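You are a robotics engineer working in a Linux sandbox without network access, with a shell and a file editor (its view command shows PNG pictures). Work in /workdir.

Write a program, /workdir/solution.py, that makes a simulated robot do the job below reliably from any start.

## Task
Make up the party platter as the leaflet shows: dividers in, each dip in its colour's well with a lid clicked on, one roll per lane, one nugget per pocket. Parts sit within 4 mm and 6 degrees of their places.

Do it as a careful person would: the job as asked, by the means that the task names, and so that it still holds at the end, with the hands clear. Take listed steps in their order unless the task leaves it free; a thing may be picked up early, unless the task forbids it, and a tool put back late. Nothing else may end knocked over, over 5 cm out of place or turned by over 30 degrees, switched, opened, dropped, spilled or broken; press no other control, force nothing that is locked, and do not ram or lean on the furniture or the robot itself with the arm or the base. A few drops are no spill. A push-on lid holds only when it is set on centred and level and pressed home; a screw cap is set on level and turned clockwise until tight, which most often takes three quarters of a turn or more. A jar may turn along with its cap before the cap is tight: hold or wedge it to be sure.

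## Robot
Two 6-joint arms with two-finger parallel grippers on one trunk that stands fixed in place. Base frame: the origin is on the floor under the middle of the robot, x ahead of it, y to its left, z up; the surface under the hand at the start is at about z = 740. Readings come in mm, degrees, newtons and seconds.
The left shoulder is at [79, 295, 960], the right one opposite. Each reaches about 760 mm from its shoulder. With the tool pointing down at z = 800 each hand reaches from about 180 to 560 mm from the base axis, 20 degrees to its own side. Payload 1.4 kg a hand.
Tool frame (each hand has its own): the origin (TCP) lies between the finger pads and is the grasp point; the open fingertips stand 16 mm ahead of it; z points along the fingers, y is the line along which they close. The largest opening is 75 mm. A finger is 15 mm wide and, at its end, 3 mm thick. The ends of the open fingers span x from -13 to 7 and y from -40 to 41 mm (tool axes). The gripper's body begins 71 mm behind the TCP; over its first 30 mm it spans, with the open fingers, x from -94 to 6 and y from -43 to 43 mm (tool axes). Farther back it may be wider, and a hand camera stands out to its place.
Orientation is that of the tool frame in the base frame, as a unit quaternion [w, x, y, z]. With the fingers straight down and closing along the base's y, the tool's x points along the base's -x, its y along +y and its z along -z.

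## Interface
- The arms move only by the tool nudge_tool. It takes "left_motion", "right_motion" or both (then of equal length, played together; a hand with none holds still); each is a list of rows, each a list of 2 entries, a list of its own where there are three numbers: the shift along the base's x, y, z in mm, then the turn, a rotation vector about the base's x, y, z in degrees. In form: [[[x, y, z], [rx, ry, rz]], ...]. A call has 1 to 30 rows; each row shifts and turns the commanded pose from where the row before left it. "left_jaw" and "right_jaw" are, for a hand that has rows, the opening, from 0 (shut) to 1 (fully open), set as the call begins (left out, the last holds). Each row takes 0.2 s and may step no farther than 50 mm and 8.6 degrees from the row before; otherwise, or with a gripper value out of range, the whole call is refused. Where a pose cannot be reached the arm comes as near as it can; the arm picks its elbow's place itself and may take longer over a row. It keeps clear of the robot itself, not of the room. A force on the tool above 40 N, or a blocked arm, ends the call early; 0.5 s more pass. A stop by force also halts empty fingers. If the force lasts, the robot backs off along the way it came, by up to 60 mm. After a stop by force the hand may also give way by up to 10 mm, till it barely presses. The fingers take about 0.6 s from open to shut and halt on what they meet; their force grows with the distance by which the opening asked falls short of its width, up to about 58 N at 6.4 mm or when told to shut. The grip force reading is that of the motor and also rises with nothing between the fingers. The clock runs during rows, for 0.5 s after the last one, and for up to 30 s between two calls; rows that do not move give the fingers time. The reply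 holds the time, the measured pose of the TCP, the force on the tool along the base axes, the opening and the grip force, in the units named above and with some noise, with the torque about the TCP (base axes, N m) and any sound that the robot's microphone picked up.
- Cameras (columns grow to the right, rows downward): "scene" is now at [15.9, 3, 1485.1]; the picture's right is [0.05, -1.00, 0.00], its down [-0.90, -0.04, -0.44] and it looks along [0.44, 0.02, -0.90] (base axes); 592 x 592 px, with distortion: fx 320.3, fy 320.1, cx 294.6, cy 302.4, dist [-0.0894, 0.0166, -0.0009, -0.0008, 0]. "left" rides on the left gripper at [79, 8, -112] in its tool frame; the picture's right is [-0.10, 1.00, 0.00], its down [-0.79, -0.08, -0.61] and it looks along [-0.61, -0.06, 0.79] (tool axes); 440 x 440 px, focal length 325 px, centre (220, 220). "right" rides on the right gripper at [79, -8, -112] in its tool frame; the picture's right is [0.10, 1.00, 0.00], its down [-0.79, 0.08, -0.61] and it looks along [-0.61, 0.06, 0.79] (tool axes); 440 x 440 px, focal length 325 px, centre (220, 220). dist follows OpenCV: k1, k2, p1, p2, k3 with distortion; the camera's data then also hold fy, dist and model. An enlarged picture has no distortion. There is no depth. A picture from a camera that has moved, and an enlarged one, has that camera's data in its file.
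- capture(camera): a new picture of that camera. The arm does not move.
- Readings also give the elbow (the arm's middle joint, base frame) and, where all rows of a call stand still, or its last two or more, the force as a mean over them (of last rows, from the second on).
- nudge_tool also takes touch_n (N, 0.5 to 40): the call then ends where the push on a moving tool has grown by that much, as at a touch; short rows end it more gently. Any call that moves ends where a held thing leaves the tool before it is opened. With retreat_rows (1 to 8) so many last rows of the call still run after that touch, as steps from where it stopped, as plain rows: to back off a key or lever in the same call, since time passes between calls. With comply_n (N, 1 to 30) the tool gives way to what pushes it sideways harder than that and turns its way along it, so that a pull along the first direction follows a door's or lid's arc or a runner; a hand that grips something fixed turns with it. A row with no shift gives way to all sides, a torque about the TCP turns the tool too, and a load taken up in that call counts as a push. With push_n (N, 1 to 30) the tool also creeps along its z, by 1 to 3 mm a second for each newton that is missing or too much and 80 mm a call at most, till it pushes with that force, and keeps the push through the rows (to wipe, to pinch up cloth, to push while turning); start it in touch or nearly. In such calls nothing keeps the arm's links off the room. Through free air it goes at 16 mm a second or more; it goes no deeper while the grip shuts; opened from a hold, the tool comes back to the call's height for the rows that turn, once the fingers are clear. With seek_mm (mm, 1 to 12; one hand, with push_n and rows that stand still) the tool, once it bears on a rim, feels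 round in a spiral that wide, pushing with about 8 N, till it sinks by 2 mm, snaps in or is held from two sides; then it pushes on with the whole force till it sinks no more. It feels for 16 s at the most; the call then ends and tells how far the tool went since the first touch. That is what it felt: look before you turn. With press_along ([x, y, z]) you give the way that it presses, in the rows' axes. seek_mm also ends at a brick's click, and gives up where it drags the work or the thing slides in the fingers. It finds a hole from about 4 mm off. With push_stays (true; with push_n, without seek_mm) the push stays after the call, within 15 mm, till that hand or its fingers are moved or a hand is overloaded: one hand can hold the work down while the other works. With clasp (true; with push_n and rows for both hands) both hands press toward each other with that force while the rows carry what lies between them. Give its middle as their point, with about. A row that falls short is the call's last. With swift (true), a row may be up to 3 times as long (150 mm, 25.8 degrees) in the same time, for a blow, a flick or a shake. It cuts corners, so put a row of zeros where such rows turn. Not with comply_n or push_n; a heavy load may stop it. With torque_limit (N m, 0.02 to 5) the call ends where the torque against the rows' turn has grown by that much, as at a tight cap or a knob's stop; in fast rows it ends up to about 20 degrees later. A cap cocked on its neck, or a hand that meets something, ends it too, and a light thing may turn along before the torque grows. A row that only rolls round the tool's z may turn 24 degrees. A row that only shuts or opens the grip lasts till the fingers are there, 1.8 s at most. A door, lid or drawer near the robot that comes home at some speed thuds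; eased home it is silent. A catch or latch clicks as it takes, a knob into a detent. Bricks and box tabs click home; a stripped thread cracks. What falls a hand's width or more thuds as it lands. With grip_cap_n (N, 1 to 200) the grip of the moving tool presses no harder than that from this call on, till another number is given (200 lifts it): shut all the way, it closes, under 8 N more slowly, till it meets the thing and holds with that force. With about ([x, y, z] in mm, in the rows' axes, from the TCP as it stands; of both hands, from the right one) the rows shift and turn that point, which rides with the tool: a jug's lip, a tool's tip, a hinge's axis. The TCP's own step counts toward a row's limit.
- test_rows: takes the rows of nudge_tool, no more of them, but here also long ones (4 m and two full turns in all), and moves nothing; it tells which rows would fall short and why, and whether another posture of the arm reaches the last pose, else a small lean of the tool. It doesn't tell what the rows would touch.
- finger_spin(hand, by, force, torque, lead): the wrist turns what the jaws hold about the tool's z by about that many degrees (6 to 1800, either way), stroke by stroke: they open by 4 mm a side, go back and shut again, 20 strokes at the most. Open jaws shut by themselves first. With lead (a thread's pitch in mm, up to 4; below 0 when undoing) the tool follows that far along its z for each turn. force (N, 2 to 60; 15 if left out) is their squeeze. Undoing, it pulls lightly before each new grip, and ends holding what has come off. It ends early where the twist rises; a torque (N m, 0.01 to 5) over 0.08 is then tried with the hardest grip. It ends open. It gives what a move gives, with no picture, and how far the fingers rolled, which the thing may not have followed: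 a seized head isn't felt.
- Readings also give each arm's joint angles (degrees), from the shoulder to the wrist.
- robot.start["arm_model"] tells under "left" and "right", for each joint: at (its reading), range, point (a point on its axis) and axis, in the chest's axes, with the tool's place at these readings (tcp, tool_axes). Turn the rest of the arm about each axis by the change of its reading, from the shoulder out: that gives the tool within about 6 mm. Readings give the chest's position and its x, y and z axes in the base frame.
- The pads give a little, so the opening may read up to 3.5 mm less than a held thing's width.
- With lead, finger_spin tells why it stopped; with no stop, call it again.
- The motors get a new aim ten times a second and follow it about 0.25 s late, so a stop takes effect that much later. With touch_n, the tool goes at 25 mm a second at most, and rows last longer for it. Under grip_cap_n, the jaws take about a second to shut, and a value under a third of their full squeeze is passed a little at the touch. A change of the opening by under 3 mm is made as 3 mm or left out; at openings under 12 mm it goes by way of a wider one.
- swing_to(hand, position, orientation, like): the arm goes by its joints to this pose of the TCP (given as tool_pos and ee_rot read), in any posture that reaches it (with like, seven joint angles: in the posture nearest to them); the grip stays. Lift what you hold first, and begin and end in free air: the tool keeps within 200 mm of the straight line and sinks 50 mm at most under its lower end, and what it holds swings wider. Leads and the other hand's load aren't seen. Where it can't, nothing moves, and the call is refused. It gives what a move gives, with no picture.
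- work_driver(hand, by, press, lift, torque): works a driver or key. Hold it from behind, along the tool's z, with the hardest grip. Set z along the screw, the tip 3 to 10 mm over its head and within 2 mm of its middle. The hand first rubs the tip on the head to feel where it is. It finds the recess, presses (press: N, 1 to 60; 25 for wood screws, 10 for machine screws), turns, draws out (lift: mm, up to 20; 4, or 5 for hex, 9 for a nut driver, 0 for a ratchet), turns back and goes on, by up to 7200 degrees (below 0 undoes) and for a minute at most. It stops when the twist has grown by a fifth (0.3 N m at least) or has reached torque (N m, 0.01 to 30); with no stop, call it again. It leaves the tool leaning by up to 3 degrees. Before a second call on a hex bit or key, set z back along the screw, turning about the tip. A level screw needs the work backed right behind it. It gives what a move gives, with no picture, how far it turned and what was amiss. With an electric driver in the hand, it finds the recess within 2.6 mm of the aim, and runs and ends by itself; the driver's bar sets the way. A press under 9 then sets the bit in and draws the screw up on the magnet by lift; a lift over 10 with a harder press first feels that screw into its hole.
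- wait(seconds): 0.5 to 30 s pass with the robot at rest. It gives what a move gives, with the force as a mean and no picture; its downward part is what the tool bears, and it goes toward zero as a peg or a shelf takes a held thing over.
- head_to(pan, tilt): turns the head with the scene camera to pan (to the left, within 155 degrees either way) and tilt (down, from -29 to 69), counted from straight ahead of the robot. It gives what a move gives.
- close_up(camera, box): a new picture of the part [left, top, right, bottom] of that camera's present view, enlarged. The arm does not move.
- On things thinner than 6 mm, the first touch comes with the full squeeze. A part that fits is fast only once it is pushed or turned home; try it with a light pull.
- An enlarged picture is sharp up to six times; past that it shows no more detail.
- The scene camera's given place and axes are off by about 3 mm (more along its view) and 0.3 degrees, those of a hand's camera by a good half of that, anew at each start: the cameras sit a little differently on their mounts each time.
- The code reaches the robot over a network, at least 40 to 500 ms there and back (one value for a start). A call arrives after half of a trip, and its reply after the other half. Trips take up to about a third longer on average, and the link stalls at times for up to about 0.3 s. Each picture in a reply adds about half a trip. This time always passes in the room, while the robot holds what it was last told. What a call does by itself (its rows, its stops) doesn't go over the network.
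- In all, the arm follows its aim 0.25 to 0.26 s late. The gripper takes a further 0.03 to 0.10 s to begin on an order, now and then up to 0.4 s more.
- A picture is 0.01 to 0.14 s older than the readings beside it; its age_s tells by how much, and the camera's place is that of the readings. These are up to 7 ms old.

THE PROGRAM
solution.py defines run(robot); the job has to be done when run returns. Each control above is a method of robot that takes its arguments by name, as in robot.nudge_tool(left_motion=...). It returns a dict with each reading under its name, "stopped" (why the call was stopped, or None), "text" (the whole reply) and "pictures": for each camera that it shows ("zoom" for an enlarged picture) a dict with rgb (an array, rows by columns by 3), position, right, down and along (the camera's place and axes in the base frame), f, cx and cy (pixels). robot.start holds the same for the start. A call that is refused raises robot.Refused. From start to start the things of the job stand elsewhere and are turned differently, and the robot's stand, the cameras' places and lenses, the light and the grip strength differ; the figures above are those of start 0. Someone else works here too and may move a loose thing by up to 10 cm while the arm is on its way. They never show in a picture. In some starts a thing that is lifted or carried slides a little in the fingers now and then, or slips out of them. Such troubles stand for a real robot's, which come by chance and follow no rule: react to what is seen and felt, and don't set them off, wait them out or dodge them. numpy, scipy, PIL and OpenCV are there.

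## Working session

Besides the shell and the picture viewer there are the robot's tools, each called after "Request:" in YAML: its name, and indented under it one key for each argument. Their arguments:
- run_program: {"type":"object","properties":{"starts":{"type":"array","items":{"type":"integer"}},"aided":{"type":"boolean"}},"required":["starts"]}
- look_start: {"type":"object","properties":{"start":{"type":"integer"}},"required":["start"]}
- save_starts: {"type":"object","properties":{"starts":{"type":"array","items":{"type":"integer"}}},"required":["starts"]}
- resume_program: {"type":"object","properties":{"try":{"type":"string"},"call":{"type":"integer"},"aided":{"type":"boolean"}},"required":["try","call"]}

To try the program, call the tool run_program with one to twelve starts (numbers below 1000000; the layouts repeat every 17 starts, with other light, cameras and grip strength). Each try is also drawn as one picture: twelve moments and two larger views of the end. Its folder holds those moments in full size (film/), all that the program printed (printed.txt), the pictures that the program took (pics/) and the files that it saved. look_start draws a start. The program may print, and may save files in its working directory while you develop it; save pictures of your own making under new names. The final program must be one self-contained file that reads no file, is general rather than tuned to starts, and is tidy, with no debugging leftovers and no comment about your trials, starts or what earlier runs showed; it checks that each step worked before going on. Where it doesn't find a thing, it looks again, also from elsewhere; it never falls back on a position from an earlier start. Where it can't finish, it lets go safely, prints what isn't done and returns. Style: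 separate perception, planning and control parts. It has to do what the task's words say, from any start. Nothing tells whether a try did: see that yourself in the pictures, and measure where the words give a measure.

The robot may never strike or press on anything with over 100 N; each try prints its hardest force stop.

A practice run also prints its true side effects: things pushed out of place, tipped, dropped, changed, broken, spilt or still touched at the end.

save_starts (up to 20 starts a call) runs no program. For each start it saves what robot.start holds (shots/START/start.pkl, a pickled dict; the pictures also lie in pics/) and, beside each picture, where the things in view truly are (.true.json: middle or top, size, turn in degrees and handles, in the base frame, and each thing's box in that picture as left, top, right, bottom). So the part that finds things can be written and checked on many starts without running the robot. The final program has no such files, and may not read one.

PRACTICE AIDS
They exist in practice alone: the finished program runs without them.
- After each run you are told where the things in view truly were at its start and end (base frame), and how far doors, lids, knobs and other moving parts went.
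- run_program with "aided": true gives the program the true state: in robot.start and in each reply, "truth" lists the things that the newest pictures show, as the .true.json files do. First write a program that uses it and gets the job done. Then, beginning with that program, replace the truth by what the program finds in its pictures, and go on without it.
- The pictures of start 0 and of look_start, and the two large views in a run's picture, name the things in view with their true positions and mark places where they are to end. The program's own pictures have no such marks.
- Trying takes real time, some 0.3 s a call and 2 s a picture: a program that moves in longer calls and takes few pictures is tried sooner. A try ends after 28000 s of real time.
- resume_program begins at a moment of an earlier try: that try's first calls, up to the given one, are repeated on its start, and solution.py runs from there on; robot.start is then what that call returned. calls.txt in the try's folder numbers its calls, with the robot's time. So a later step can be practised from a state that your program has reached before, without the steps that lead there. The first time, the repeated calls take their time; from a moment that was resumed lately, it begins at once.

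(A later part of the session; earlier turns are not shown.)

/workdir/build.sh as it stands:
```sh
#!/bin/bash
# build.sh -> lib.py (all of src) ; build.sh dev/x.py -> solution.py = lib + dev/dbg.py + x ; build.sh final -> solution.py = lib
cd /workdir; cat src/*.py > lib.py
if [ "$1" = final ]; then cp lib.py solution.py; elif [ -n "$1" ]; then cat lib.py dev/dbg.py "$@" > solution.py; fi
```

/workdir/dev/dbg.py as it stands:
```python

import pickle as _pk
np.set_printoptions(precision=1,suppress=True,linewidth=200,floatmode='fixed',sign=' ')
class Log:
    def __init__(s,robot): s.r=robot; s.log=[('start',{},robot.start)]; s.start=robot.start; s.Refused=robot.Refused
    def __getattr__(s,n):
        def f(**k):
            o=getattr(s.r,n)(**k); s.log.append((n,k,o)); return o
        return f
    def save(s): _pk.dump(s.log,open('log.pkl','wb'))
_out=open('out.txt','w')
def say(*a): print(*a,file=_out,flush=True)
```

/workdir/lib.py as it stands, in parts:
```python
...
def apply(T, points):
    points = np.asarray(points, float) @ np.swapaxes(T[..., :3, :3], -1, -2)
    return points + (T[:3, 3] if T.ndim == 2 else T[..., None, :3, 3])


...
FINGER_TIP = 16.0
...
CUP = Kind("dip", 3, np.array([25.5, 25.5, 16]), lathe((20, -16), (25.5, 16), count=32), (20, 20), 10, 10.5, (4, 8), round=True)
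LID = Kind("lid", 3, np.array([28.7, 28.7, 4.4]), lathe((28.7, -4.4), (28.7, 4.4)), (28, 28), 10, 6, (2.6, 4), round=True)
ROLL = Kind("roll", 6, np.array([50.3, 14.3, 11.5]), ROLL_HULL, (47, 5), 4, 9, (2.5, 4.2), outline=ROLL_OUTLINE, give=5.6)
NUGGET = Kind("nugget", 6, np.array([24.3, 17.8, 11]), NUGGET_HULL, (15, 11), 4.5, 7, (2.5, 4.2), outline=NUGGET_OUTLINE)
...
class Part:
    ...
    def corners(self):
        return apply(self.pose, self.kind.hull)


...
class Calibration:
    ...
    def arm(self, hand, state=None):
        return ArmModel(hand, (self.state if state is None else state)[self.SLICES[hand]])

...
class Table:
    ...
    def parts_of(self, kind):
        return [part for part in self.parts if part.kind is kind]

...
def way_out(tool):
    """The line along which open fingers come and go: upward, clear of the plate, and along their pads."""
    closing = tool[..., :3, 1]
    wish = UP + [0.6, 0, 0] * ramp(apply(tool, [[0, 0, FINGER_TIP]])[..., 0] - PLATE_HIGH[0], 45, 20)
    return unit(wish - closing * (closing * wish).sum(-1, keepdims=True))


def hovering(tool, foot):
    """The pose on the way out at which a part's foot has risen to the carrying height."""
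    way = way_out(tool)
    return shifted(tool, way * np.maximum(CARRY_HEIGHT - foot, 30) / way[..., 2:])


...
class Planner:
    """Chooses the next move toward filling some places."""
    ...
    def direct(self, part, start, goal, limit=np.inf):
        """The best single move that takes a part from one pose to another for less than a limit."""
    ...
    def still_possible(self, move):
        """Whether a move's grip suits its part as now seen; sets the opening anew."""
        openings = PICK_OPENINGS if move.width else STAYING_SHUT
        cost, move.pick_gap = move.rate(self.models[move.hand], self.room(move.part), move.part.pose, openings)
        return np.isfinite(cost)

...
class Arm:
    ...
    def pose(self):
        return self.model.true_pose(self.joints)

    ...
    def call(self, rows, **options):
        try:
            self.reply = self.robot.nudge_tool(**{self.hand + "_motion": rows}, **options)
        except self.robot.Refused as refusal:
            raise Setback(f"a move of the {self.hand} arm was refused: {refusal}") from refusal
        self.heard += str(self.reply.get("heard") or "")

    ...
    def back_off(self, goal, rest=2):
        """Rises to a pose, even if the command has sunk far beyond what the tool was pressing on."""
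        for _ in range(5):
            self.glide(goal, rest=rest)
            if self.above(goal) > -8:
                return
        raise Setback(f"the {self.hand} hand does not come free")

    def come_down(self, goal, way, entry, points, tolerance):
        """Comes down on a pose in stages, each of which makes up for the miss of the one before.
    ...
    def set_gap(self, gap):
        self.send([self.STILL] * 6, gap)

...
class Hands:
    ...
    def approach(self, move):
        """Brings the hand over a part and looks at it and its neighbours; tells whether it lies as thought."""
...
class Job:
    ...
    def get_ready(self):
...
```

```bash
cd /workdir; for d in runs/029*; do echo $d; cat $d/out.txt; done
```

```text
runs/029_start24
roll cap 3 left 24.0/4.5>24.0/5.0 24.0/4.4>24.0/4.6 24.0/4.9>24.0/4.7 25.7/1.5>25.7/2.6 23.1/6.4>23.1/6.1 23.5/5.8>23.5/5.5 25.2/3.0>25.2/3.1 25.0/3.0>25.0/2.9 25.7/2.1>25.7/2.3 23.1/5.7>23.1/6.2 25.0/3.1>25.0/3.1 24.0/4.3>24.0/4.4
roll cap 2 left 26.2/1.6>26.2/1.8 24.1/4.6>24.1/4.1 24.0/4.4>24.0/3.4 24.7/3.6>24.7/3.3 24.5/3.3>24.5/3.5 23.1/5.8>23.1/6.2 25.7/2.2>25.7/2.0 24.5/3.1>24.5/3.9 24.1/4.2>24.1/4.4 24.1/4.5>24.1/4.2 24.0/4.3>24.0/5.1 24.0/4.3>24.0/4.6
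roll cap 1 left 27.0/1.5>27.0/1.3 27.2/1.1>27.2/0.5 27.4/0.9>27.4/1.2 27.5/0.1>27.5/1.1 24.1/3.7>24.1/4.0 26.5/1.4>26.5/1.5 26.7/1.1>26.7/1.1 24.5/3.3>24.5/3.6 25.0/2.7>25.0/3.0 27.2/0.1>27.2/0.9 27.4/0.8>27.4/1.0 27.5/0.7>27.4/0.6
roll pos 24.5 left 30.4/0.1>24.0/4.8! 29.9/0.0>24.0/4.5! 29.9/0.1>24.0/4.4! 29.9/0.1>25.7/1.4 29.6/0.1>22.8/6.6 29.8/0.0>23.1/5.3! 30.1/0.1>24.7/2.8! 29.6/0.1>24.0/4.2! 29.9/0.0>23.0/6.9 29.9/0.0>24.1/3.7! 30.1/0.0>23.1/5.6 30.1/0.0>23.0/6.7
roll cap 4 left 22.4/6.8>22.4/6.8 24.1/2.7>24.1/3.7 24.1/3.5>24.1/3.3 21.9/7.4>21.9/7.5 22.4/6.1>22.4/6.4 24.1/2.9>24.1/2.7 24.0/3.3>24.0/3.1 21.9/7.2>21.9/7.2 22.3/6.2>22.3/6.4 22.1/6.8>22.1/6.6 21.9/6.8>21.9/7.3 21.9/7.1>21.9/6.9
nugget cap 3 left 34.3/6.3>34.3/6.8 34.9/2.9>34.9/3.1 34.3/7.1>34.3/6.7 34.3/7.4>34.3/7.4 34.3/6.3>34.3/6.4 34.9/3.3>34.9/3.0 34.2/7.5>34.2/7.5 34.3/6.9>34.3/7.0 34.3/6.7>34.3/6.1 34.3/6.6>34.3/6.6 34.3/7.2>34.3/7.0 34.3/6.4>34.3/6.1
nugget cap 2 left 34.3/6.0>34.3/6.0 34.9/2.5>34.9/2.5 34.3/6.6>34.3/6.4 34.3/6.4>34.3/6.3 34.9/3.2>34.9/3.5 34.7/4.8>34.7/4.5 34.3/6.7>34.3/6.2 34.3/6.6>34.3/6.5 34.3/6.3>34.3/5.8 34.9/2.7>34.9/2.8 35.0/1.6>35.0/1.6 34.3/6.0>34.3/6.1
runs/029_start35
roll cap 3 left 23.9/4.6>23.9/4.5 23.9/4.4>23.9/4.8 23.9/4.4>23.9/5.1 23.9/5.0>23.9/4.6 25.5/1.5>25.5/2.8 25.1/2.8>25.1/2.7 25.1/3.1>25.1/2.8 23.9/4.5>23.9/4.8 25.5/2.6>25.5/2.6 23.6/4.8>23.6/5.1 23.6/5.0>23.6/4.7 25.5/2.4>25.5/1.7
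roll cap 2 left 25.8/2.1>25.8/1.9 23.9/4.4>23.9/4.4 23.9/5.0>23.9/4.3 23.9/4.9>23.9/4.9 24.3/3.8>24.3/3.5 20.5/5.7>20.5/5.4 22.0/2.0>22.0/2.4 20.9/4.6>20.9/4.3 20.1/6.1>20.1/5.8 20.1/6.0>20.1/5.5 20.5/5.3>20.5/5.9 22.0/2.2>22.0/2.8
roll cap 1 left 26.2/1.6>26.2/2.0 26.6/1.4>26.6/1.4 26.6/1.8>26.6/1.1 24.3/3.4>24.3/3.8 24.3/4.0>24.3/3.9 27.4/0.9>27.4/0.7 26.6/1.2>26.6/1.3 24.3/3.8>24.3/4.3 27.4/0.5>27.4/0.9 26.6/1.1>26.6/1.2 24.3/3.2>24.3/3.6 25.1/2.9>25.1/2.5
roll pos 24.5 left 30.0/0.1>24.7/3.3! 29.6/0.0>23.2/5.9! 30.4/0.0>24.7/3.6 29.6/0.1>23.6/5.2! 30.4/0.0>25.1/3.3 30.0/0.0>24.3/4.4! 30.4/0.1>24.7/3.3 29.6/0.0>23.6/5.0! 29.6/0.0>23.6/5.4! 29.6/0.0>23.2/6.0! 30.4/0.0>24.7/3.2 29.6/0.1>23.9/4.0!
roll cap 4 left 23.6/5.4>23.6/6.0 23.6/5.2>23.6/5.2 25.1/2.7>25.1/3.0 25.1/2.8>25.1/2.3 22.8/6.8>22.8/7.2 23.2/6.1>23.2/6.3 24.7/3.5>24.7/2.2 22.4/6.5>22.4/7.1 22.8/5.5>23.2/6.0 24.7/2.9>24.7/2.8 24.3/3.3>24.3/2.7 22.4/7.2>22.4/6.7
nugget cap 3 left 34.2/6.9>34.2/7.0 35.0/3.4>35.0/2.8 34.2/6.8>34.2/6.3 34.2/6.8>34.2/7.3 34.6/6.3>34.6/6.5 35.0/3.3>35.0/2.9 34.2/7.3>34.2/7.2 34.2/7.3>34.2/7.2 34.6/6.6>34.6/6.6 35.0/2.9>35.0/2.8 34.2/7.5>34.2/7.1 34.2/7.3>34.2/7.0
nugget cap 2 left 34.2/5.2>34.2/5.2 34.6/3.0>34.6/2.9 34.2/6.1>34.2/6.4 34.2/6.2>34.2/6.2 34.2/6.0>34.2/6.0 34.6/3.3>34.6/3.1 35.0/2.1>35.0/1.6 34.2/6.6>34.2/6.3 34.6/3.0>34.6/3.3 35.0/1.4>35.0/1.8 34.2/6.2>34.2/6.3 34.2/5.9>34.2/6.1
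runs/029_start36
roll cap 3 left 25.6/1.5>25.6/2.0 23.0/5.9>23.0/5.6 25.0/2.6>25.0/3.0 23.7/4.6>23.7/4.7 22.4/6.3>22.4/6.3 24.3/3.1>24.3/3.4 25.0/2.0>25.0/2.4 24.6/2.7>24.6/2.2 22.7/5.9>22.7/5.4 22.7/5.2>22.7/5.5 24.6/2.7>24.6/2.3 22.7/4.8>22.7/5.5
roll cap 2 left 24.3/3.8>24.3/3.5 23.4/4.9>23.4/4.8 23.4/5.6>23.4/5.1 24.3/3.5>24.3/4.5 25.9/2.1>25.9/1.9 23.7/5.0>23.7/4.5 23.7/4.6>23.7/4.4 26.2/2.0>26.2/1.6 25.6/1.9>25.6/1.9 26.2/2.1>26.2/1.8 24.0/4.2>24.0/4.9 24.0/4.5>24.0/4.7
roll cap 1 left 26.9/0.5>26.9/1.3 26.2/1.8>26.2/1.1 26.6/1.6>26.6/1.8 25.9/2.2>25.9/1.8 24.6/3.4>24.6/3.3 25.9/1.2>25.9/2.2 27.2/0.5>27.2/0.9 27.2/1.0>27.2/1.1 26.6/1.3>26.6/1.6 25.9/2.2>25.9/2.2 27.2/0.9>27.2/0.8 27.2/0.8>27.2/0.8
roll pos 24.5 left 30.4/0.0>23.4/5.2! 30.4/0.0>23.7/4.4! 29.8/0.1>23.0/5.6! 30.1/0.0>24.6/2.9! 29.4/0.1>23.0/5.3! 30.4/0.1>25.0/2.5 29.8/0.0>22.7/6.2 29.8/0.1>23.0/5.2! 30.1/0.1>23.0/6.1! 30.1/0.1>23.0/6.1! 30.1/0.2>24.3/4.0! 30.1/0.0>24.6/3.3
roll cap 4 left 23.0/6.0>23.0/6.7 25.0/3.5>25.0/3.5 25.0/2.9>25.0/2.8 24.6/3.0>24.6/3.2 22.7/6.6>22.7/7.0 23.0/5.8>23.0/5.9 25.0/2.8>25.0/2.8 24.6/2.8>24.6/2.9 22.7/7.2>22.7/7.4 23.0/6.3>23.0/6.8 25.0/3.1>25.0/3.0 24.6/2.9>24.6/3.2
nugget cap 3 left 35.2/2.2>35.2/1.9 34.9/4.2>34.9/4.0 35.2/2.3>35.2/2.3 34.2/6.7>34.2/7.1 34.6/6.2>34.6/5.9 34.9/3.4>34.9/3.3 34.2/7.6>34.2/7.6 34.2/7.1>34.2/7.1 34.6/6.1>34.6/6.2 34.9/2.9>34.9/3.3 34.2/7.7>34.2/7.3 34.2/7.5>34.2/7.7
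nugget cap 2 left 34.2/6.1>34.2/6.7 34.9/3.3>34.9/3.3 35.2/1.7>35.2/1.7 34.6/6.7>34.6/5.9 34.6/5.5>34.6/5.8 34.9/2.4>34.9/2.2 35.2/1.6>35.2/2.2 34.6/6.6>34.6/6.1 34.6/6.5>34.6/6.0 34.9/3.1>34.9/3.1 35.2/1.8>35.2/2.1 34.6/6.1>34.6/6.0
runs/029_start44
roll cap 3 left 25.5/2.4>25.5/2.6 23.1/6.1>23.1/6.0 19.2/5.1>19.5/6.3 19.2/7.5>19.2/7.3 21.0/2.8>21.0/3.1 19.8/5.8>19.8/4.8 21.3/2.5>21.3/2.0 18.9/7.3>18.9/7.6 19.2/6.6>19.2/6.3 21.0/2.9>21.0/2.9 21.3/1.8>21.3/1.9 19.5/4.8>19.5/5.5
roll cap 2 left 26.1/1.6>26.1/2.3 26.4/1.9>26.4/1.3 22.8/5.8>22.8/5.9 23.7/4.1>23.7/4.1 25.2/2.1>25.2/1.8 24.0/4.0>24.0/4.2 23.7/4.1>23.7/4.0 25.2/1.7>25.2/2.2 25.5/1.7>25.5/1.4 23.4/4.1>23.4/4.2 23.4/4.2>23.4/4.7 24.0/3.3>24.0/3.5
roll cap 1 left 24.6/3.4>24.6/3.7 26.7/1.3>26.7/1.4 27.0/0.9>27.0/1.1 27.3/0.7>27.3/1.0 26.4/1.4>26.4/1.7 26.7/1.3>26.7/1.1 26.7/1.7>26.7/1.3 27.0/1.1>27.0/0.6 24.6/3.6>24.6/3.0 26.7/1.0>26.7/1.2 27.0/1.5>27.0/0.7 27.3/0.7>27.3/1.2
roll pos 24.5 left 30.3/0.0>24.6/3.7 29.7/0.0>23.4/5.3! 30.3/0.1>24.9/2.8 30.0/0.1>24.0/4.4! 30.0/0.1>24.6/3.5! 29.7/0.0>23.4/5.3! 30.3/0.1>24.9/3.0 30.0/0.2>23.7/4.6! 29.7/0.0>23.7/5.1! 29.7/0.1>23.7/5.2! 29.7/0.0>23.4/5.9! 30.3/0.0>24.9/3.0
roll cap 4 left 23.4/6.4>23.4/6.6 23.4/5.1>23.4/6.1 23.7/5.9>23.7/4.9 21.9/7.2>21.9/6.9 22.2/6.9>22.2/6.3 24.0/2.5>24.0/2.6 22.5/6.2>22.5/6.1 22.2/6.8>22.2/7.2 24.0/3.2>24.0/3.5 23.7/3.8>23.7/3.6 21.9/7.5>21.9/7.3 22.2/6.6>22.2/7.0
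nugget cap 3 left 34.2/7.8>34.2/7.5 34.2/7.5>34.2/6.7 34.8/3.6>34.8/3.5 34.2/6.6>34.2/6.7 34.2/6.8>34.2/6.4 34.8/3.8>34.8/2.8 34.2/7.8>34.2/7.3 34.5/6.9>34.5/6.0 34.5/6.4>34.5/6.0 34.8/2.9>34.8/3.1 34.2/7.5>34.2/7.7 34.2/6.9>34.2/7.2
nugget cap 2 left 34.5/5.8>34.5/6.7 34.8/2.9>34.8/2.9 34.5/5.8>34.5/6.5 34.5/6.7>34.5/6.5 34.5/5.9>34.5/6.1 34.5/6.9>34.5/6.5 34.8/2.9>34.8/2.8 34.5/6.8>34.5/6.2 34.5/5.8>34.5/5.9 34.8/2.7>34.8/3.3 35.1/1.8>35.1/1.6 34.5/6.0>34.5/5.8
```

```bash
cd /workdir; cat > dev/x2.py <<'E'
def run(robot):
    job=Job(robot); job.get_ready(); T=job.table; H=job.hands
    plans=[(ROLL,[(30,25.2,200)]*16),(ROLL,[(36,25.2,200)]*16),(ROLL,[(28.7,25.2,200)]*16),(ROLL,[(30,25.2,4)]*16),
           (ROLL,[(30,v,200) for v in np.repeat([24,23.5,23,22.5,22,21.5,21],2)]),
           (NUGGET,[(45,0,c) for c in (2,10,2,15,2,25,2,40,2,200,2)]),(CUP,[(60,0,c) for c in (4,15,4,25,4,40,4,200,4)]),(LID,[(66,0,c) for c in (4,15,4,25,4,40,4,200,4)])]
    used=[]
    for kind,seq in plans:
        P=Planner(T)
        ms=[m for m in (P.direct(p,p.pose,p.pose,6) for p in T.parts_of(kind) if p not in used) if m]
        if not ms: continue
        m=min(ms,key=lambda m:m.cost); used.append(m.part); arm=job.arms[m.hand]; part=m.part
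        try:
            H.approach(m); Planner(T).still_possible(m)
            tool,tips=part.pose@m.grip,[[0,0,FINGER_TIP]]
            arm.set_gap(m.pick_gap)
            arm.come_down(tool,way_out(tool),part.corners[:,2].max()-apply(tool,tips)[0,2],tips,2)
            out=[]
            def go(rows,gap,**k):
                if gap is not None: k[arm.hand+'_jaw']=gap/75
                arm.call([arm.STILL]*rows,**k)
                return '%.1f/%.1f%s'%(arm.gap,arm.reply[arm.hand+'_finger_force'],'!' if arm.reply['stopped'] else '')
            for a,b,cap in seq:
                x=go(4,a,grip_cap_n=cap); y=go(6 if b else 9,b); 
                out.append(x.split('/')[0]+'>'+y+('>'+go(2,None) if '!' in y else ''))
                if kind is ROLL: go(3,m.pick_gap)
            go(5,m.pick_gap)
            say(kind.name,seq[0],m.hand,' '.join(out))
            arm.back_off(hovering(tool,part.corners[:,2].min()))
        except Setback as e: say('setback',e)
E
./build.sh dev/x2.py
```

```text
(no output)
```

Request:
run_program:
  starts: [35,24,44]
  aided: true

```text
start 35: the program ran to its end; ended at 820 s after 460 calls; force stops 0; side effects: party roll0 broken; party roll4 broken; picture: runs/030_start35/film.png
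truly, at the start (base frame, mm): party platter middle [409.0, -13.0, 755.0], turned -90.0 degrees; platter divider middle [445.0, -393.0, 767.0], turned -90.0 degrees; platter divider middle [445.0, -439.0, 767.0], turned -90.0 degrees; golden spring roll middle [294.0, 422.0, 760.0], turned 90.0 degrees; golden spring roll middle [342.0, 377.0, 760.0], turned -91.0 degrees; golden spring roll middle [400.0, 372.0, 760.0], turned -88.0 degrees; golden spring roll middle [458.0, 380.0, 760.0], turned -92.0 degrees; golden spring roll middle [516.0, 375.0, 760.0], turned -87.0 degrees; golden spring roll middle [595.0, 431.0, 760.0], turned 0.0 degrees; golden nugget middle [287.0, 238.0, 759.0], turned -84.0 degrees; golden nugget middle [401.0, 244.0, 759.0], turned -124.0 degrees; golden nugget middle [584.0, 375.0, 759.0], turned 2.0 degrees; golden nugget middle [461.0, 251.0, 759.0], turned -86.0 degrees; golden nugget middle [548.0, 245.0, 759.0], turned 143.0 degrees; golden nugget middle [753.0, 226.0, 751.0], turned 60.0 degrees; chilli dip cup middle [477.0, -246.0, 764.0], turned -152.0 degrees
truly, at the end (base frame, mm): party platter middle [409.0, -13.0, 755.0], turned -90.0 degrees; platter divider middle [445.0, -393.0, 767.0], turned -90.0 degrees; platter divider middle [445.0, -439.0, 767.0], turned -90.0 degrees; golden spring roll middle [293.0, 422.0, 760.0], turned 90.0 degrees; golden spring roll middle [342.0, 377.0, 760.0], turned -91.0 degrees; golden spring roll middle [401.0, 372.0, 760.0], turned -88.0 degrees; golden spring roll middle [460.0, 380.0, 760.0], turned -92.0 degrees; golden spring roll middle [515.0, 375.0, 760.0], turned -87.0 degrees; golden spring roll middle [595.0, 431.0, 760.0], turned 0.0 degrees; golden nugget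 middle [287.0, 238.0, 759.0], turned -84.0 degrees; golden nugget middle [401.0, 244.0, 759.0], turned -124.0 degrees; golden nugget middle [584.0, 375.0, 759.0], turned 2.0 degrees; golden nugget middle [460.0, 250.0, 759.0], turned -84.0 degrees; golden nugget middle [548.0, 245.0, 759.0], turned 143.0 degrees; golden nugget middle [753.0, 226.0, 751.0], turned 60.0 degrees; chilli dip cup middle [477.0, -246.0, 764.0], turned -152.0 degrees

start 24: the program ran to its end; ended at 817 s after 447 calls; force stops 0; side effects: party roll0 broken; party roll1 broken; party roll2 broken; party roll3 broken; party roll4 broken; picture: runs/030_start24/film.png
truly, at the start (base frame, mm): party platter middle [463.0, -53.0, 755.0], turned -91.0 degrees; platter divider middle [445.0, -443.0, 767.0], turned -90.0 degrees; platter divider middle [445.0, -489.0, 767.0], turned -90.0 degrees; golden spring roll middle [293.0, 340.0, 760.0], turned -88.0 degrees; golden spring roll middle [351.0, 346.0, 760.0], turned -93.0 degrees; golden spring roll middle [409.0, 339.0, 760.0], turned -90.0 degrees; golden spring roll middle [467.0, 344.0, 760.0], turned -94.0 degrees; golden spring roll middle [539.0, 376.0, 760.0], turned 96.0 degrees; golden nugget middle [292.0, 209.0, 759.0], turned -86.0 degrees; golden nugget middle [350.0, 217.0, 759.0], turned -97.0 degrees; golden nugget middle [408.0, 208.0, 759.0], turned 91.0 degrees; golden nugget middle [468.0, 200.0, 759.0], turned 89.0 degrees; golden nugget middle [524.0, 207.0, 759.0], turned 85.0 degrees; golden nugget middle [598.0, 230.0, 759.0], turned 11.0 degrees; chilli dip cup middle [435.0, -289.0, 764.0], turned -90.0 degrees; plum dip cup middle [340.0, -289.0, 764.0], turned -90.0 degrees
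truly, at the end (base frame, mm): party platter middle [463.0, -53.0, 755.0], turned -91.0 degrees; platter divider middle [445.0, -443.0, 767.0], turned -90.0 degrees; platter divider middle [445.0, -489.0, 767.0], turned -90.0 degrees; golden spring roll middle [293.0, 340.0, 760.0], turned -88.0 degrees; golden spring roll middle [350.0, 346.0, 760.0], turned -93.0 degrees; golden spring roll middle [408.0, 340.0, 760.0], turned -90.0 degrees; golden spring roll middle [466.0, 345.0, 760.0], turned -94.0 degrees; golden spring roll middle [536.0, 375.0, 760.0], turned 97.0 degrees; golden spring roll middle [627.0, 332.0, 757.0], turned 151.0 degrees; golden nugget middle [292.0, 209.0, 759.0], turned -86.0 degrees; golden nugget middle [349.0, 217.0, 759.0], turned -96.0 degrees; golden nugget middle [408.0, 208.0, 759.0], turned 91.0 degrees; golden nugget middle [468.0, 200.0, 759.0], turned 89.0 degrees; golden nugget middle [524.0, 207.0, 759.0], turned 85.0 degrees; golden nugget middle [598.0, 230.0, 759.0], turned 11.0 degrees; chilli dip cup middle [435.0, -289.0, 764.0], turned -90.0 degrees

start 44: the program ran to its end; ended at 840 s after 474 calls; force stops 0; side effects: party roll1 broken; party roll3 broken; picture: runs/030_start44/film.png
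truly, at the start (base frame, mm): party platter middle [450.0, 34.0, 755.0], turned -90.0 degrees; platter divider middle [433.0, -354.0, 767.0], turned -90.0 degrees; platter divider middle [433.0, -400.0, 767.0], turned -90.0 degrees; golden spring roll middle [300.0, 401.0, 760.0], turned -87.0 degrees; golden spring roll middle [358.0, 407.0, 760.0], turned -92.0 degrees; golden spring roll middle [416.0, 401.0, 760.0], turned -89.0 degrees; golden spring roll middle [474.0, 407.0, 760.0], turned -93.0 degrees; golden spring roll middle [532.0, 401.0, 760.0], turned -88.0 degrees; golden spring roll middle [618.0, 489.0, 758.0], turned -119.0 degrees; golden nugget middle [286.0, 274.0, 759.0], turned -74.0 degrees; golden nugget middle [358.0, 278.0, 759.0], turned -96.0 degrees; golden nugget middle [416.0, 270.0, 759.0], turned 92.0 degrees; golden nugget middle [474.0, 278.0, 759.0], turned -87.0 degrees; golden nugget middle [632.0, 368.0, 754.0], turned -92.0 degrees; golden nugget middle [630.0, 299.0, 756.0], turned 89.0 degrees; chilli dip cup middle [423.0, -200.0, 764.0], turned -90.0 degrees
truly, at the end (base frame, mm): party platter middle [450.0, 34.0, 755.0], turned -90.0 degrees; platter divider middle [433.0, -354.0, 767.0], turned -90.0 degrees; platter divider middle [433.0, -400.0, 767.0], turned -90.0 degrees; golden spring roll middle [299.0, 402.0, 760.0], turned -87.0 degrees; golden spring roll middle [355.0, 407.0, 760.0], turned -92.0 degrees; golden spring roll middle [415.0, 402.0, 760.0], turned -89.0 degrees; golden spring roll middle [474.0, 408.0, 760.0], turned -93.0 degrees; golden spring roll middle [531.0, 402.0, 760.0], turned -88.0 degrees; golden spring roll middle [618.0, 490.0, 758.0], turned -120.0 degrees; golden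 nugget middle [286.0, 274.0, 759.0], turned -74.0 degrees; golden nugget middle [358.0, 278.0, 759.0], turned -95.0 degrees; golden nugget middle [416.0, 270.0, 759.0], turned 92.0 degrees; golden nugget middle [474.0, 278.0, 759.0], turned -87.0 degrees; golden nugget middle [633.0, 368.0, 753.0], turned -88.0 degrees; golden nugget middle [630.0, 299.0, 756.0], turned 88.0 degrees; chilli dip cup middle [423.0, -200.0, 764.0], turned -90.0 degrees
```

```bash
cd /workdir; for d in runs/030*; do echo $d; cat $d/out.txt; done
```

```text
runs/030_start24
roll (30, 25.2, 200) left 29.9>24.7/3.9!>25.3/0.0 30.3>25.3/0.1 30.3>25.3/0.1 30.3>25.3/0.1 30.3>25.3/0.0 30.3>25.3/0.1 30.3>25.3/0.1 30.3>25.3/0.1 30.3>25.3/0.0 30.3>25.3/0.1 30.3>25.3/0.0 30.3>25.3/0.1 30.3>25.3/0.1 30.3>25.3/0.0 30.3>25.3/0.1 30.3>25.3/0.1
roll (36, 25.2, 200) left 36.4>24.5/2.6!>24.5/3.7 36.4>24.1/3.8!>24.1/3.7 36.2>23.6/4.7!>23.8/4.7 35.9>25.2/2.6!>25.2/2.5 36.2>23.8/4.4!>24.0/4.3 35.9>24.5/2.7!>24.7/3.1 35.5>25.2/2.1 36.2>25.5/0.2!>25.5/0.1 35.5>25.5/0.2 35.5>25.5/0.1 35.5>25.5/0.0 35.5>25.5/0.0 35.5>25.5/0.1 35.5>25.5/0.0 35.5>25.5/0.0 35.5>25.5/0.0
roll (28.7, 25.2, 200) left 28.6>23.5/5.4 28.6>23.5/5.5 28.6>24.0/4.3!>24.0/4.9 28.9>23.0/6.4 29.1>24.8/2.7 28.9>24.8/2.8 28.9>23.8/4.9 28.9>24.8/3.4 28.7>23.0/6.3 29.1>24.1/4.5 29.1>24.3/3.3 28.4>24.1/4.0 29.2>24.3/3.4!>24.3/3.6 28.4>25.5/0.1 28.6>25.5/0.0 28.6>25.5/0.0
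roll (30, 25.2, 4) left 30.4>24.5/3.6!>24.5/3.6 28.6>25.2/0.0!>25.2/0.0 30.1>26.2/0.2 30.1>26.2/0.1 30.1>24.1/0.1 30.1>24.1/0.1 30.1>26.2/0.0 30.1>24.1/0.2 31.1>24.1/0.1 28.2>24.3/0.0 30.3>24.3/0.0 30.3>26.4/0.0 30.3>26.4/0.0 30.3>26.4/0.1 30.3>26.4/0.0 28.2>24.3/0.0
roll (30, np.float64(24.0), 200) left 30.3>22.3/6.1!>22.3/7.1 30.3>21.8/7.5!>24.0/0.0 29.9>24.0/0.1 29.9>24.0/0.0 29.9>23.0/0.1 29.9>23.0/0.1 29.9>23.0/0.0 29.9>23.0/0.1 29.9>21.9/0.0 29.9>22.1/1.1 30.1>21.2/0.8 30.3>21.4/1.4 30.4>19.7/2.0 29.8>21.4/0.0
nugget (45, 0, 2) left 44.5>35.0/2.8 45.1>34.2/7.0 45.2>34.3/5.9 45.4>33.7/11.8 44.7>34.3/6.3 45.4>33.0/22.6 45.1>35.2/1.0 45.2>32.5/34.2 44.5>34.3/6.2 45.2>32.0/57.6 45.1>35.2/2.0
dip (60, 0, 4) right 60.0>50.0/6.5 60.0>50.0/10.2 59.8>50.0/6.9 60.0>49.6/21.9 59.7>50.0/7.3 60.0>49.3/38.1 60.4>50.0/6.1 60.0>49.1/58.3 60.2>50.0/6.4
lid (66, 0, 4) right 64.9>56.8/4.2 65.8>56.4/13.6 66.5>57.0/2.8 66.0>56.3/23.8 66.1>56.8/3.9 65.8>55.9/38.5 66.0>56.8/4.7 65.6>55.9/57.8 66.0>56.6/6.9
runs/030_start35
roll (30, 25.2, 200) left 30.0>25.5/2.4 30.4>23.9/4.3!>23.9/4.0 30.0>25.5/2.1 30.4>23.9/4.6 30.0>25.5/2.5!>25.5/2.7 30.4>23.9/4.9!>23.9/4.8 29.6>25.5/3.1!>25.5/2.3 30.4>25.8/2.1 29.6>24.3/3.6 30.4>23.9/4.4!>23.9/4.2 30.0>25.5/2.1 30.4>24.3/3.7!>24.3/3.8 30.4>23.9/4.7!>23.9/4.6 30.0>25.5/2.9!>25.5/2.5! 30.4>23.9/5.1!>23.9/5.3 29.6>25.5/2.6!>25.5/2.3
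roll (36, 25.2, 200) left 36.5>25.5/1.9 35.7>24.7/3.3!>24.7/2.9 35.7>25.5/2.8!>25.1/2.9 36.1>25.5/2.3 35.7>25.1/2.7!>25.1/2.3 36.1>25.5/1.7 35.7>25.1/2.1!>25.1/2.4 36.1>25.5/1.8 35.7>24.3/2.9!>24.3/3.3 35.3>24.7/3.1!>24.7/2.4 35.7>25.1/2.7!>25.1/2.4 36.1>25.5/2.1 35.7>24.3/3.2!>24.3/3.2 36.5>24.3/3.5!>24.3/3.6 36.5>23.9/4.1!>23.9/4.0 35.7>25.5/2.5!>25.5/2.0
roll (28.7, 25.2, 200) left 28.1>25.1/3.2!>25.1/3.4 28.9>24.7/3.9 28.5>24.3/4.2 28.5>25.1/3.2!>25.1/3.5 28.9>24.7/3.2 28.5>24.3/4.2 28.5>25.1/3.1!>25.1/3.4 28.9>24.7/3.8 28.5>24.3/4.0 28.5>25.1/3.2!>25.1/3.2 28.9>24.7/3.6 28.5>24.3/3.7 28.5>25.1/3.0!>25.1/3.2 28.9>24.7/3.7 28.5>24.3/4.2 28.5>25.1/2.8!>25.1/2.9
roll (30, 25.2, 4) left 30.8>19.0/6.7!>25.8/0.0 29.6>23.9/0.0 29.6>23.9/0.0 29.6>23.9/0.1 29.6>25.8/0.1 29.6>25.8/0.0 29.6>25.8/0.1 29.6>25.8/0.0 30.8>23.9/0.0 29.6>25.8/0.1 29.6>25.8/0.1 30.8>24.7/0.0 29.6>25.8/0.1 29.6>23.9/0.0 29.6>25.8/0.0 29.6>25.8/0.1
roll (30, np.float64(24.0), 200) left 29.6>24.3/3.7 30.4>23.9/4.5!>23.9/4.6 30.0>23.2/6.1!>23.2/6.0 30.4>23.9/4.4 30.0>23.9/4.7 29.6>23.6/4.8 29.6>22.8/0.0!>22.8/0.0 29.6>22.8/0.0 29.6>21.7/0.1 29.6>21.7/0.1 29.6>21.7/0.0 29.6>21.7/0.0 29.6>20.9/0.2 30.0>20.9/0.3
nugget (45, 0, 2) left 44.1>35.3/1.4 45.2>34.2/6.3 45.2>34.6/5.6 45.2>33.8/12.4 44.8>35.0/2.3 45.2>33.1/21.3 44.8>35.3/1.6 45.2>32.7/33.2 44.5>35.0/2.5 44.8>31.9/57.2 44.8>35.3/1.1
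dip (60, 0, 4) right 60.0>49.8/6.1 59.7>49.8/9.7 59.7>50.2/1.8 60.0>49.4/22.0 60.4>49.8/7.2 59.7>49.0/37.0 60.0>49.8/7.1 59.7>49.0/57.1 60.0>49.8/7.2
lid (66, 0, 4) right 65.7>57.0/6.9 66.1>56.6/9.0 65.7>57.0/6.7 66.1>56.6/21.2 66.5>57.4/4.1 66.1>56.2/33.0 66.1>57.0/5.0 66.1>56.2/57.0 66.1>57.0/5.2
runs/030_start44
roll (30, 25.2, 200) left 30.0>25.5/2.2 30.3>23.7/5.1!>23.7/4.9 29.7>25.2/2.9!>25.2/2.9 30.3>25.5/3.0 29.7>24.3/4.0!>24.3/4.3 30.3>25.5/1.6 29.7>24.0/4.2!>24.0/4.3 30.0>25.5/2.6 30.6>24.0/4.6!>24.0/4.4 30.0>25.5/2.5 30.3>24.0/4.5!>24.0/4.6 30.0>25.5/2.4 30.6>24.3/4.3!>24.3/4.0 30.3>25.5/2.0 29.7>24.3/4.4!>24.3/3.8 30.3>23.7/4.5!>23.7/4.5
roll (36, 25.2, 200) left 35.7>25.2/2.4!>25.2/2.5 36.3>25.5/1.9 35.7>24.6/2.9!>24.6/3.4 35.7>25.2/2.6!>25.2/2.8 36.3>25.5/1.6 35.7>24.9/2.7!>24.9/2.7 35.7>25.2/3.0!>25.2/2.4 36.3>25.5/2.4 35.7>24.3/3.7!>24.3/4.2 36.3>25.5/0.1!>25.5/0.1 35.7>25.5/0.1 35.7>25.5/0.1 35.7>25.5/0.0 35.7>25.5/0.0 35.7>25.5/0.1 35.7>25.5/0.1
roll (28.7, 25.2, 200) left 28.5>25.2/3.0!>25.2/2.1 29.1>24.6/3.3!>24.6/2.6 28.8>24.3/3.4!>24.3/3.3 28.5>24.9/3.0!>24.9/3.2 29.1>24.6/3.2!>24.6/3.2 28.5>25.2/2.3!>25.2/2.4 29.1>25.5/2.2 28.5>24.9/2.9!>24.9/2.7 29.1>24.6/3.2!>24.6/3.2 28.8>25.2/2.3!>25.2/2.9 29.1>25.5/2.6 28.5>25.2/2.5!>25.2/2.1 29.1>25.5/2.3 28.5>24.9/2.5!>24.9/3.0 29.1>24.6/3.3!>24.6/3.5 28.8>25.2/2.5!>25.2/3.2
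roll (30, 25.2, 4) left 30.3>24.3/4.6!>24.3/4.2 30.3>24.3/3.3!>24.3/3.6 30.3>24.3/3.7!>24.3/3.7 30.3>24.3/3.6!>24.3/3.6 30.3>24.3/4.2!>24.3/3.8 30.3>24.3/3.4!>24.3/4.2 30.3>23.4/5.1!>23.4/5.2 29.4>22.8/7.0!>25.5/2.2 29.7>23.1/6.6!>25.8/2.6 30.3>24.3/4.2!>24.3/3.8 30.3>24.3/3.2!>24.3/4.0 30.3>25.8/0.1 29.7>25.8/0.0 30.6>24.6/0.1 29.7>25.5/0.1 29.7>25.5/0.0
roll (30, np.float64(24.0), 200) left 29.7>24.3/3.7 30.3>23.1/6.3!>23.1/5.9 30.3>24.0/4.5 30.0>23.7/4.7 29.7>23.7/5.1 29.7>23.7/5.6 29.7>23.4/5.5 29.4>23.4/5.3 30.6>22.8/6.1 29.7>22.8/6.4 29.7>21.9/4.2!>21.9/4.4 30.0>21.0/6.6!>21.0/6.6 30.0>21.9/4.2 29.7>21.6/5.5
nugget (45, 0, 2) left 43.8>34.5/4.7 44.4>33.9/9.1 45.0>35.1/1.4 45.3>33.6/11.4 44.7>35.1/2.4 45.0>33.0/20.6 45.0>34.2/5.8 45.3>32.4/34.5 44.4>35.1/3.0 45.0>32.1/58.1 45.0>34.5/6.7
dip (60, 0, 4) right 59.1>50.1/5.6 60.0>49.8/10.5 59.7>50.1/2.5 60.3>49.5/22.6 60.6>49.8/8.3 59.7>49.2/38.1 60.3>49.8/6.3 60.0>48.9/58.0 60.0>49.8/6.8
lid (66, 0, 4) right 64.8>57.0/6.5 66.0>56.7/14.1 65.7>57.3/3.5 66.3>56.4/21.5 66.6>57.0/6.7 66.0>56.4/38.7 66.3>57.3/4.9 66.3>56.1/57.9 66.3>57.3/5.2
```

```bash
cd /workdir; cat > dev/x3.py <<'E'
def run(robot):
    job=Job(robot); job.get_ready(); T=job.table; H=job.hands
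    ways=[(1,),(2,),(4,),(1,3),(1.5,)]; used=[]; rng=np.random.default_rng(1)
    for _ in range(6):
        P=Planner(T)
        ms=[m for m in (P.direct(p,p.pose,p.pose,9) for p in T.parts_of(ROLL) if p not in used) if m]
        if not ms: continue
        m=min(ms,key=lambda m:m.cost); used.append(m.part); arm=job.arms[m.hand]; part=m.part
        try:
            H.approach(m); Planner(T).still_possible(m)
            tool,tips=part.pose@m.grip,[[0,0,FINGER_TIP]]
            arm.set_gap(m.pick_gap)
            arm.come_down(tool,way_out(tool),part.corners[:,2].max()-apply(tool,tips)[0,2],tips,2)
            def go(rows,gap,**k):
                if gap is not None: k[arm.hand+'_jaw']=gap/75
                arm.call([arm.STILL]*rows,**k)
                return arm.gap,arm.reply[arm.hand+'_finger_force'],int(bool(arm.reply['stopped']))
            for rep in range(150):
                w=ways[rng.integers(len(ways))]; g=arm.gap
                r=[go(8 if i==0 else 5,0,grip_cap_n=c) for i,c in enumerate(w)]
                say('R',len(used),rep,'>'.join(map(str,w)),g,*[v for x in r for v in x])
                if r[-1][0]<14: break
                go(2,rng.uniform(32,40))
            go(5,m.pick_gap)
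            arm.back_off(hovering(tool,part.corners[:,2].min()))
        except Setback as e: say('setback',e)
E
./build.sh dev/x3.py
```

```text
(no output)
```

Request:
run_program:
  starts: [35,24,44,36,50]
  aided: true

```text
start 35: the program ran to its end; ended at 2636 s after 1254 calls; force stops 0; side effects: party roll0 broken; party roll1 broken; party roll2 broken; party roll3 broken; party roll5 broken; picture: runs/031_start35/film.png
truly, at the start (base frame, mm): party platter middle [409.0, -13.0, 755.0], turned -90.0 degrees; platter divider middle [445.0, -393.0, 767.0], turned -90.0 degrees; platter divider middle [445.0, -439.0, 767.0], turned -90.0 degrees; golden spring roll middle [294.0, 422.0, 760.0], turned 90.0 degrees; golden spring roll middle [342.0, 377.0, 760.0], turned -91.0 degrees; golden spring roll middle [400.0, 372.0, 760.0], turned -88.0 degrees; golden spring roll middle [458.0, 380.0, 760.0], turned -92.0 degrees; golden spring roll middle [516.0, 375.0, 760.0], turned -87.0 degrees; golden spring roll middle [595.0, 431.0, 760.0], turned 0.0 degrees; golden nugget middle [287.0, 238.0, 759.0], turned -84.0 degrees; golden nugget middle [401.0, 244.0, 759.0], turned -124.0 degrees; golden nugget middle [584.0, 375.0, 759.0], turned 2.0 degrees; golden nugget middle [461.0, 251.0, 759.0], turned -86.0 degrees; golden nugget middle [548.0, 245.0, 759.0], turned 143.0 degrees; golden nugget middle [753.0, 226.0, 751.0], turned 60.0 degrees; chilli dip cup middle [477.0, -246.0, 764.0], turned -152.0 degrees
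truly, at the end (base frame, mm): party platter middle [409.0, -13.0, 755.0], turned -90.0 degrees; platter divider middle [445.0, -393.0, 767.0], turned -90.0 degrees; platter divider middle [445.0, -439.0, 767.0], turned -90.0 degrees; golden spring roll middle [296.0, 418.0, 760.0], turned 90.0 degrees; golden spring roll middle [343.0, 379.0, 760.0], turned -91.0 degrees; golden spring roll middle [399.0, 373.0, 760.0], turned -88.0 degrees; golden spring roll middle [457.0, 383.0, 760.0], turned -92.0 degrees; golden spring roll middle [516.0, 375.0, 760.0], turned -87.0 degrees; golden spring roll middle [590.0, 430.0, 760.0], turned -1.0 degrees; golden nugget middle [287.0, 238.0, 759.0], turned -84.0 degrees; golden nugget middle [401.0, 244.0, 759.0], turned -124.0 degrees; golden nugget middle [584.0, 375.0, 759.0], turned 2.0 degrees; golden nugget middle [461.0, 251.0, 759.0], turned -86.0 degrees; golden nugget middle [548.0, 245.0, 759.0], turned 143.0 degrees; golden nugget middle [753.0, 226.0, 751.0], turned 60.0 degrees; chilli dip cup middle [477.0, -246.0, 764.0], turned -152.0 degrees

start 24: the program ran to its end; ended at 3370 s after 1587 calls; force stops 0; side effects: party roll0 broken; party roll1 broken; party roll2 broken; party roll3 broken; party roll4 broken; party roll5 broken; picture: runs/031_start24/film.png
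truly, at the start (base frame, mm): party platter middle [463.0, -53.0, 755.0], turned -91.0 degrees; platter divider middle [445.0, -443.0, 767.0], turned -90.0 degrees; platter divider middle [445.0, -489.0, 767.0], turned -90.0 degrees; golden spring roll middle [293.0, 340.0, 760.0], turned -88.0 degrees; golden spring roll middle [351.0, 346.0, 760.0], turned -93.0 degrees; golden spring roll middle [409.0, 339.0, 760.0], turned -90.0 degrees; golden spring roll middle [467.0, 344.0, 760.0], turned -94.0 degrees; golden spring roll middle [539.0, 376.0, 760.0], turned 96.0 degrees; golden nugget middle [292.0, 209.0, 759.0], turned -86.0 degrees; golden nugget middle [350.0, 217.0, 759.0], turned -97.0 degrees; golden nugget middle [408.0, 208.0, 759.0], turned 91.0 degrees; golden nugget middle [468.0, 200.0, 759.0], turned 89.0 degrees; golden nugget middle [524.0, 207.0, 759.0], turned 85.0 degrees; golden nugget middle [598.0, 230.0, 759.0], turned 11.0 degrees; chilli dip cup middle [435.0, -289.0, 764.0], turned -90.0 degrees; plum dip cup middle [340.0, -289.0, 764.0], turned -90.0 degrees
truly, at the end (base frame, mm): party platter middle [463.0, -53.0, 755.0], turned -91.0 degrees; platter divider middle [445.0, -443.0, 767.0], turned -90.0 degrees; platter divider middle [445.0, -489.0, 767.0], turned -90.0 degrees; golden spring roll middle [291.0, 343.0, 760.0], turned -88.0 degrees; golden spring roll middle [368.0, 347.0, 756.0], turned -92.0 degrees; golden spring roll middle [407.0, 341.0, 760.0], turned -89.0 degrees; golden spring roll middle [466.0, 346.0, 760.0], turned -94.0 degrees; golden spring roll middle [538.0, 368.0, 760.0], turned 96.0 degrees; golden spring roll middle [648.0, 329.0, 752.0], turned 151.0 degrees; golden nugget middle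 [292.0, 209.0, 759.0], turned -86.0 degrees; golden nugget middle [350.0, 217.0, 759.0], turned -97.0 degrees; golden nugget middle [408.0, 208.0, 759.0], turned 91.0 degrees; golden nugget middle [468.0, 200.0, 759.0], turned 89.0 degrees; golden nugget middle [524.0, 207.0, 759.0], turned 85.0 degrees; golden nugget middle [598.0, 230.0, 759.0], turned 11.0 degrees; chilli dip cup middle [435.0, -289.0, 764.0], turned -90.0 degrees

start 44: the program ran to its end; ended at 3252 s after 1522 calls; force stops 0; side effects: party roll0 broken; party roll2 broken; party roll3 broken; party roll4 broken; party roll5 broken; picture: runs/031_start44/film.png
truly, at the start (base frame, mm): party platter middle [450.0, 34.0, 755.0], turned -90.0 degrees; platter divider middle [433.0, -354.0, 767.0], turned -90.0 degrees; platter divider middle [433.0, -400.0, 767.0], turned -90.0 degrees; golden spring roll middle [300.0, 401.0, 760.0], turned -87.0 degrees; golden spring roll middle [358.0, 407.0, 760.0], turned -92.0 degrees; golden spring roll middle [416.0, 401.0, 760.0], turned -89.0 degrees; golden spring roll middle [474.0, 407.0, 760.0], turned -93.0 degrees; golden spring roll middle [532.0, 401.0, 760.0], turned -88.0 degrees; golden spring roll middle [618.0, 489.0, 758.0], turned -119.0 degrees; golden nugget middle [286.0, 274.0, 759.0], turned -74.0 degrees; golden nugget middle [358.0, 278.0, 759.0], turned -96.0 degrees; golden nugget middle [416.0, 270.0, 759.0], turned 92.0 degrees; golden nugget middle [474.0, 278.0, 759.0], turned -87.0 degrees; golden nugget middle [632.0, 368.0, 754.0], turned -92.0 degrees; golden nugget middle [630.0, 299.0, 756.0], turned 89.0 degrees; chilli dip cup middle [423.0, -200.0, 764.0], turned -90.0 degrees
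truly, at the end (base frame, mm): party platter middle [450.0, 34.0, 755.0], turned -90.0 degrees; platter divider middle [433.0, -354.0, 767.0], turned -90.0 degrees; platter divider middle [433.0, -400.0, 767.0], turned -90.0 degrees; golden spring roll middle [299.0, 404.0, 760.0], turned -87.0 degrees; golden spring roll middle [358.0, 407.0, 760.0], turned -92.0 degrees; golden spring roll middle [415.0, 405.0, 760.0], turned -89.0 degrees; golden spring roll middle [474.0, 410.0, 760.0], turned -94.0 degrees; golden spring roll middle [532.0, 407.0, 760.0], turned -88.0 degrees; golden spring roll middle [617.0, 498.0, 757.0], turned -121.0 degrees; golden nugget middle [286.0, 274.0, 759.0], turned -74.0 degrees; golden nugget middle [358.0, 278.0, 759.0], turned -96.0 degrees; golden nugget middle [416.0, 270.0, 759.0], turned 92.0 degrees; golden nugget middle [474.0, 278.0, 759.0], turned -87.0 degrees; golden nugget middle [634.0, 372.0, 753.0], turned -87.0 degrees; golden nugget middle [636.0, 298.0, 751.0], turned 90.0 degrees; chilli dip cup middle [423.0, -200.0, 764.0], turned -90.0 degrees

start 36: the program ran to its end; ended at 2852 s after 1309 calls; force stops 0; side effects: party roll0 broken; party roll2 broken; party roll3 broken; party roll4 broken; party roll5 broken; picture: runs/031_start36/film.png
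truly, at the start (base frame, mm): party platter middle [350.0, 34.0, 755.0], turned -90.0 degrees; platter divider middle [345.0, -343.0, 767.0], turned -90.0 degrees; platter divider middle [345.0, -389.0, 767.0], turned -90.0 degrees; golden spring roll middle [200.0, 401.0, 760.0], turned -87.0 degrees; golden spring roll middle [258.0, 407.0, 760.0], turned -92.0 degrees; golden spring roll middle [316.0, 401.0, 760.0], turned -89.0 degrees; golden spring roll middle [374.0, 407.0, 760.0], turned -93.0 degrees; golden spring roll middle [434.0, 466.0, 760.0], turned -78.0 degrees; golden spring roll middle [494.0, 471.0, 760.0], turned -86.0 degrees; golden nugget middle [200.0, 270.0, 759.0], turned -85.0 degrees; golden nugget middle [258.0, 278.0, 759.0], turned -96.0 degrees; golden nugget middle [316.0, 270.0, 759.0], turned 92.0 degrees; golden nugget middle [374.0, 278.0, 759.0], turned -87.0 degrees; golden nugget middle [462.0, 269.0, 759.0], turned 19.0 degrees; golden nugget middle [628.0, 313.0, 751.0], turned 85.0 degrees; chilli dip cup middle [335.0, -189.0, 764.0], turned -90.0 degrees
truly, at the end (base frame, mm): party platter middle [350.0, 34.0, 755.0], turned -90.0 degrees; platter divider middle [345.0, -343.0, 767.0], turned -90.0 degrees; platter divider middle [345.0, -389.0, 767.0], turned -90.0 degrees; golden spring roll middle [210.0, 402.0, 756.0], turned -87.0 degrees; golden spring roll middle [258.0, 407.0, 760.0], turned -92.0 degrees; golden spring roll middle [316.0, 402.0, 760.0], turned -89.0 degrees; golden spring roll middle [373.0, 409.0, 760.0], turned -93.0 degrees; golden spring roll middle [433.0, 469.0, 760.0], turned -79.0 degrees; golden spring roll middle [493.0, 490.0, 758.0], turned -85.0 degrees; golden nugget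 middle [200.0, 270.0, 759.0], turned -85.0 degrees; golden nugget middle [258.0, 278.0, 759.0], turned -96.0 degrees; golden nugget middle [316.0, 270.0, 759.0], turned 92.0 degrees; golden nugget middle [374.0, 278.0, 759.0], turned -87.0 degrees; golden nugget middle [462.0, 269.0, 759.0], turned 19.0 degrees; golden nugget middle [628.0, 313.0, 751.0], turned 85.0 degrees; chilli dip cup middle [335.0, -189.0, 764.0], turned -90.0 degrees

start 50: the program ran to its end; ended at 4194 s after 1947 calls; force stops 0; side effects: party roll0 broken; party roll1 broken; party roll2 broken; party roll3 broken; party roll4 broken; party roll5 broken; picture: runs/031_start50/film.png
truly, at the start (base frame, mm): party platter middle [376.0, 31.0, 755.0], turned -88.0 degrees; platter divider middle [327.0, -355.0, 767.0], turned -89.0 degrees; platter divider middle [328.0, -401.0, 767.0], turned -89.0 degrees; golden spring roll middle [175.0, 456.0, 760.0], turned 89.0 degrees; golden spring roll middle [243.0, 420.0, 760.0], turned -88.0 degrees; golden spring roll middle [302.0, 418.0, 760.0], turned -85.0 degrees; golden spring roll middle [359.0, 429.0, 760.0], turned -89.0 degrees; golden spring roll middle [417.0, 427.0, 760.0], turned -84.0 degrees; golden spring roll middle [475.0, 437.0, 760.0], turned -87.0 degrees; golden nugget middle [184.0, 327.0, 759.0], turned 95.0 degrees; golden nugget middle [249.0, 280.0, 759.0], turned -83.0 degrees; golden nugget middle [312.0, 288.0, 759.0], turned 96.0 degrees; golden nugget middle [369.0, 300.0, 759.0], turned -83.0 degrees; golden nugget middle [417.0, 338.0, 759.0], turned -81.0 degrees; golden nugget middle [507.0, 341.0, 759.0], turned 121.0 degrees; chilli dip cup middle [314.0, -201.0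, 764.0], turned -89.0 degrees
truly, at the end (base frame, mm): party platter middle [376.0, 31.0, 755.0], turned -88.0 degrees; platter divider middle [327.0, -355.0, 767.0], turned -89.0 degrees; platter divider middle [328.0, -401.0, 767.0], turned -89.0 degrees; golden spring roll middle [174.0, 453.0, 760.0], turned 88.0 degrees; golden spring roll middle [243.0, 423.0, 760.0], turned -88.0 degrees; golden spring roll middle [300.0, 420.0, 760.0], turned -84.0 degrees; golden spring roll middle [359.0, 432.0, 760.0], turned -89.0 degrees; golden spring roll middle [416.0, 430.0, 760.0], turned -84.0 degrees; golden spring roll middle [474.0, 440.0, 760.0], turned -87.0 degrees; golden nugget middle [184.0, 327.0, 759.0], turned 95.0 degrees; golden nugget middle [249.0, 280.0, 759.0], turned -82.0 degrees; golden nugget middle [312.0, 288.0, 759.0], turned 96.0 degrees; golden nugget middle [369.0, 300.0, 759.0], turned -83.0 degrees; golden nugget middle [417.0, 338.0, 759.0], turned -80.0 degrees; golden nugget middle [507.0, 341.0, 759.0], turned 121.0 degrees; chilli dip cup middle [314.0, -201.0, 764.0], turned -89.0 degrees
```

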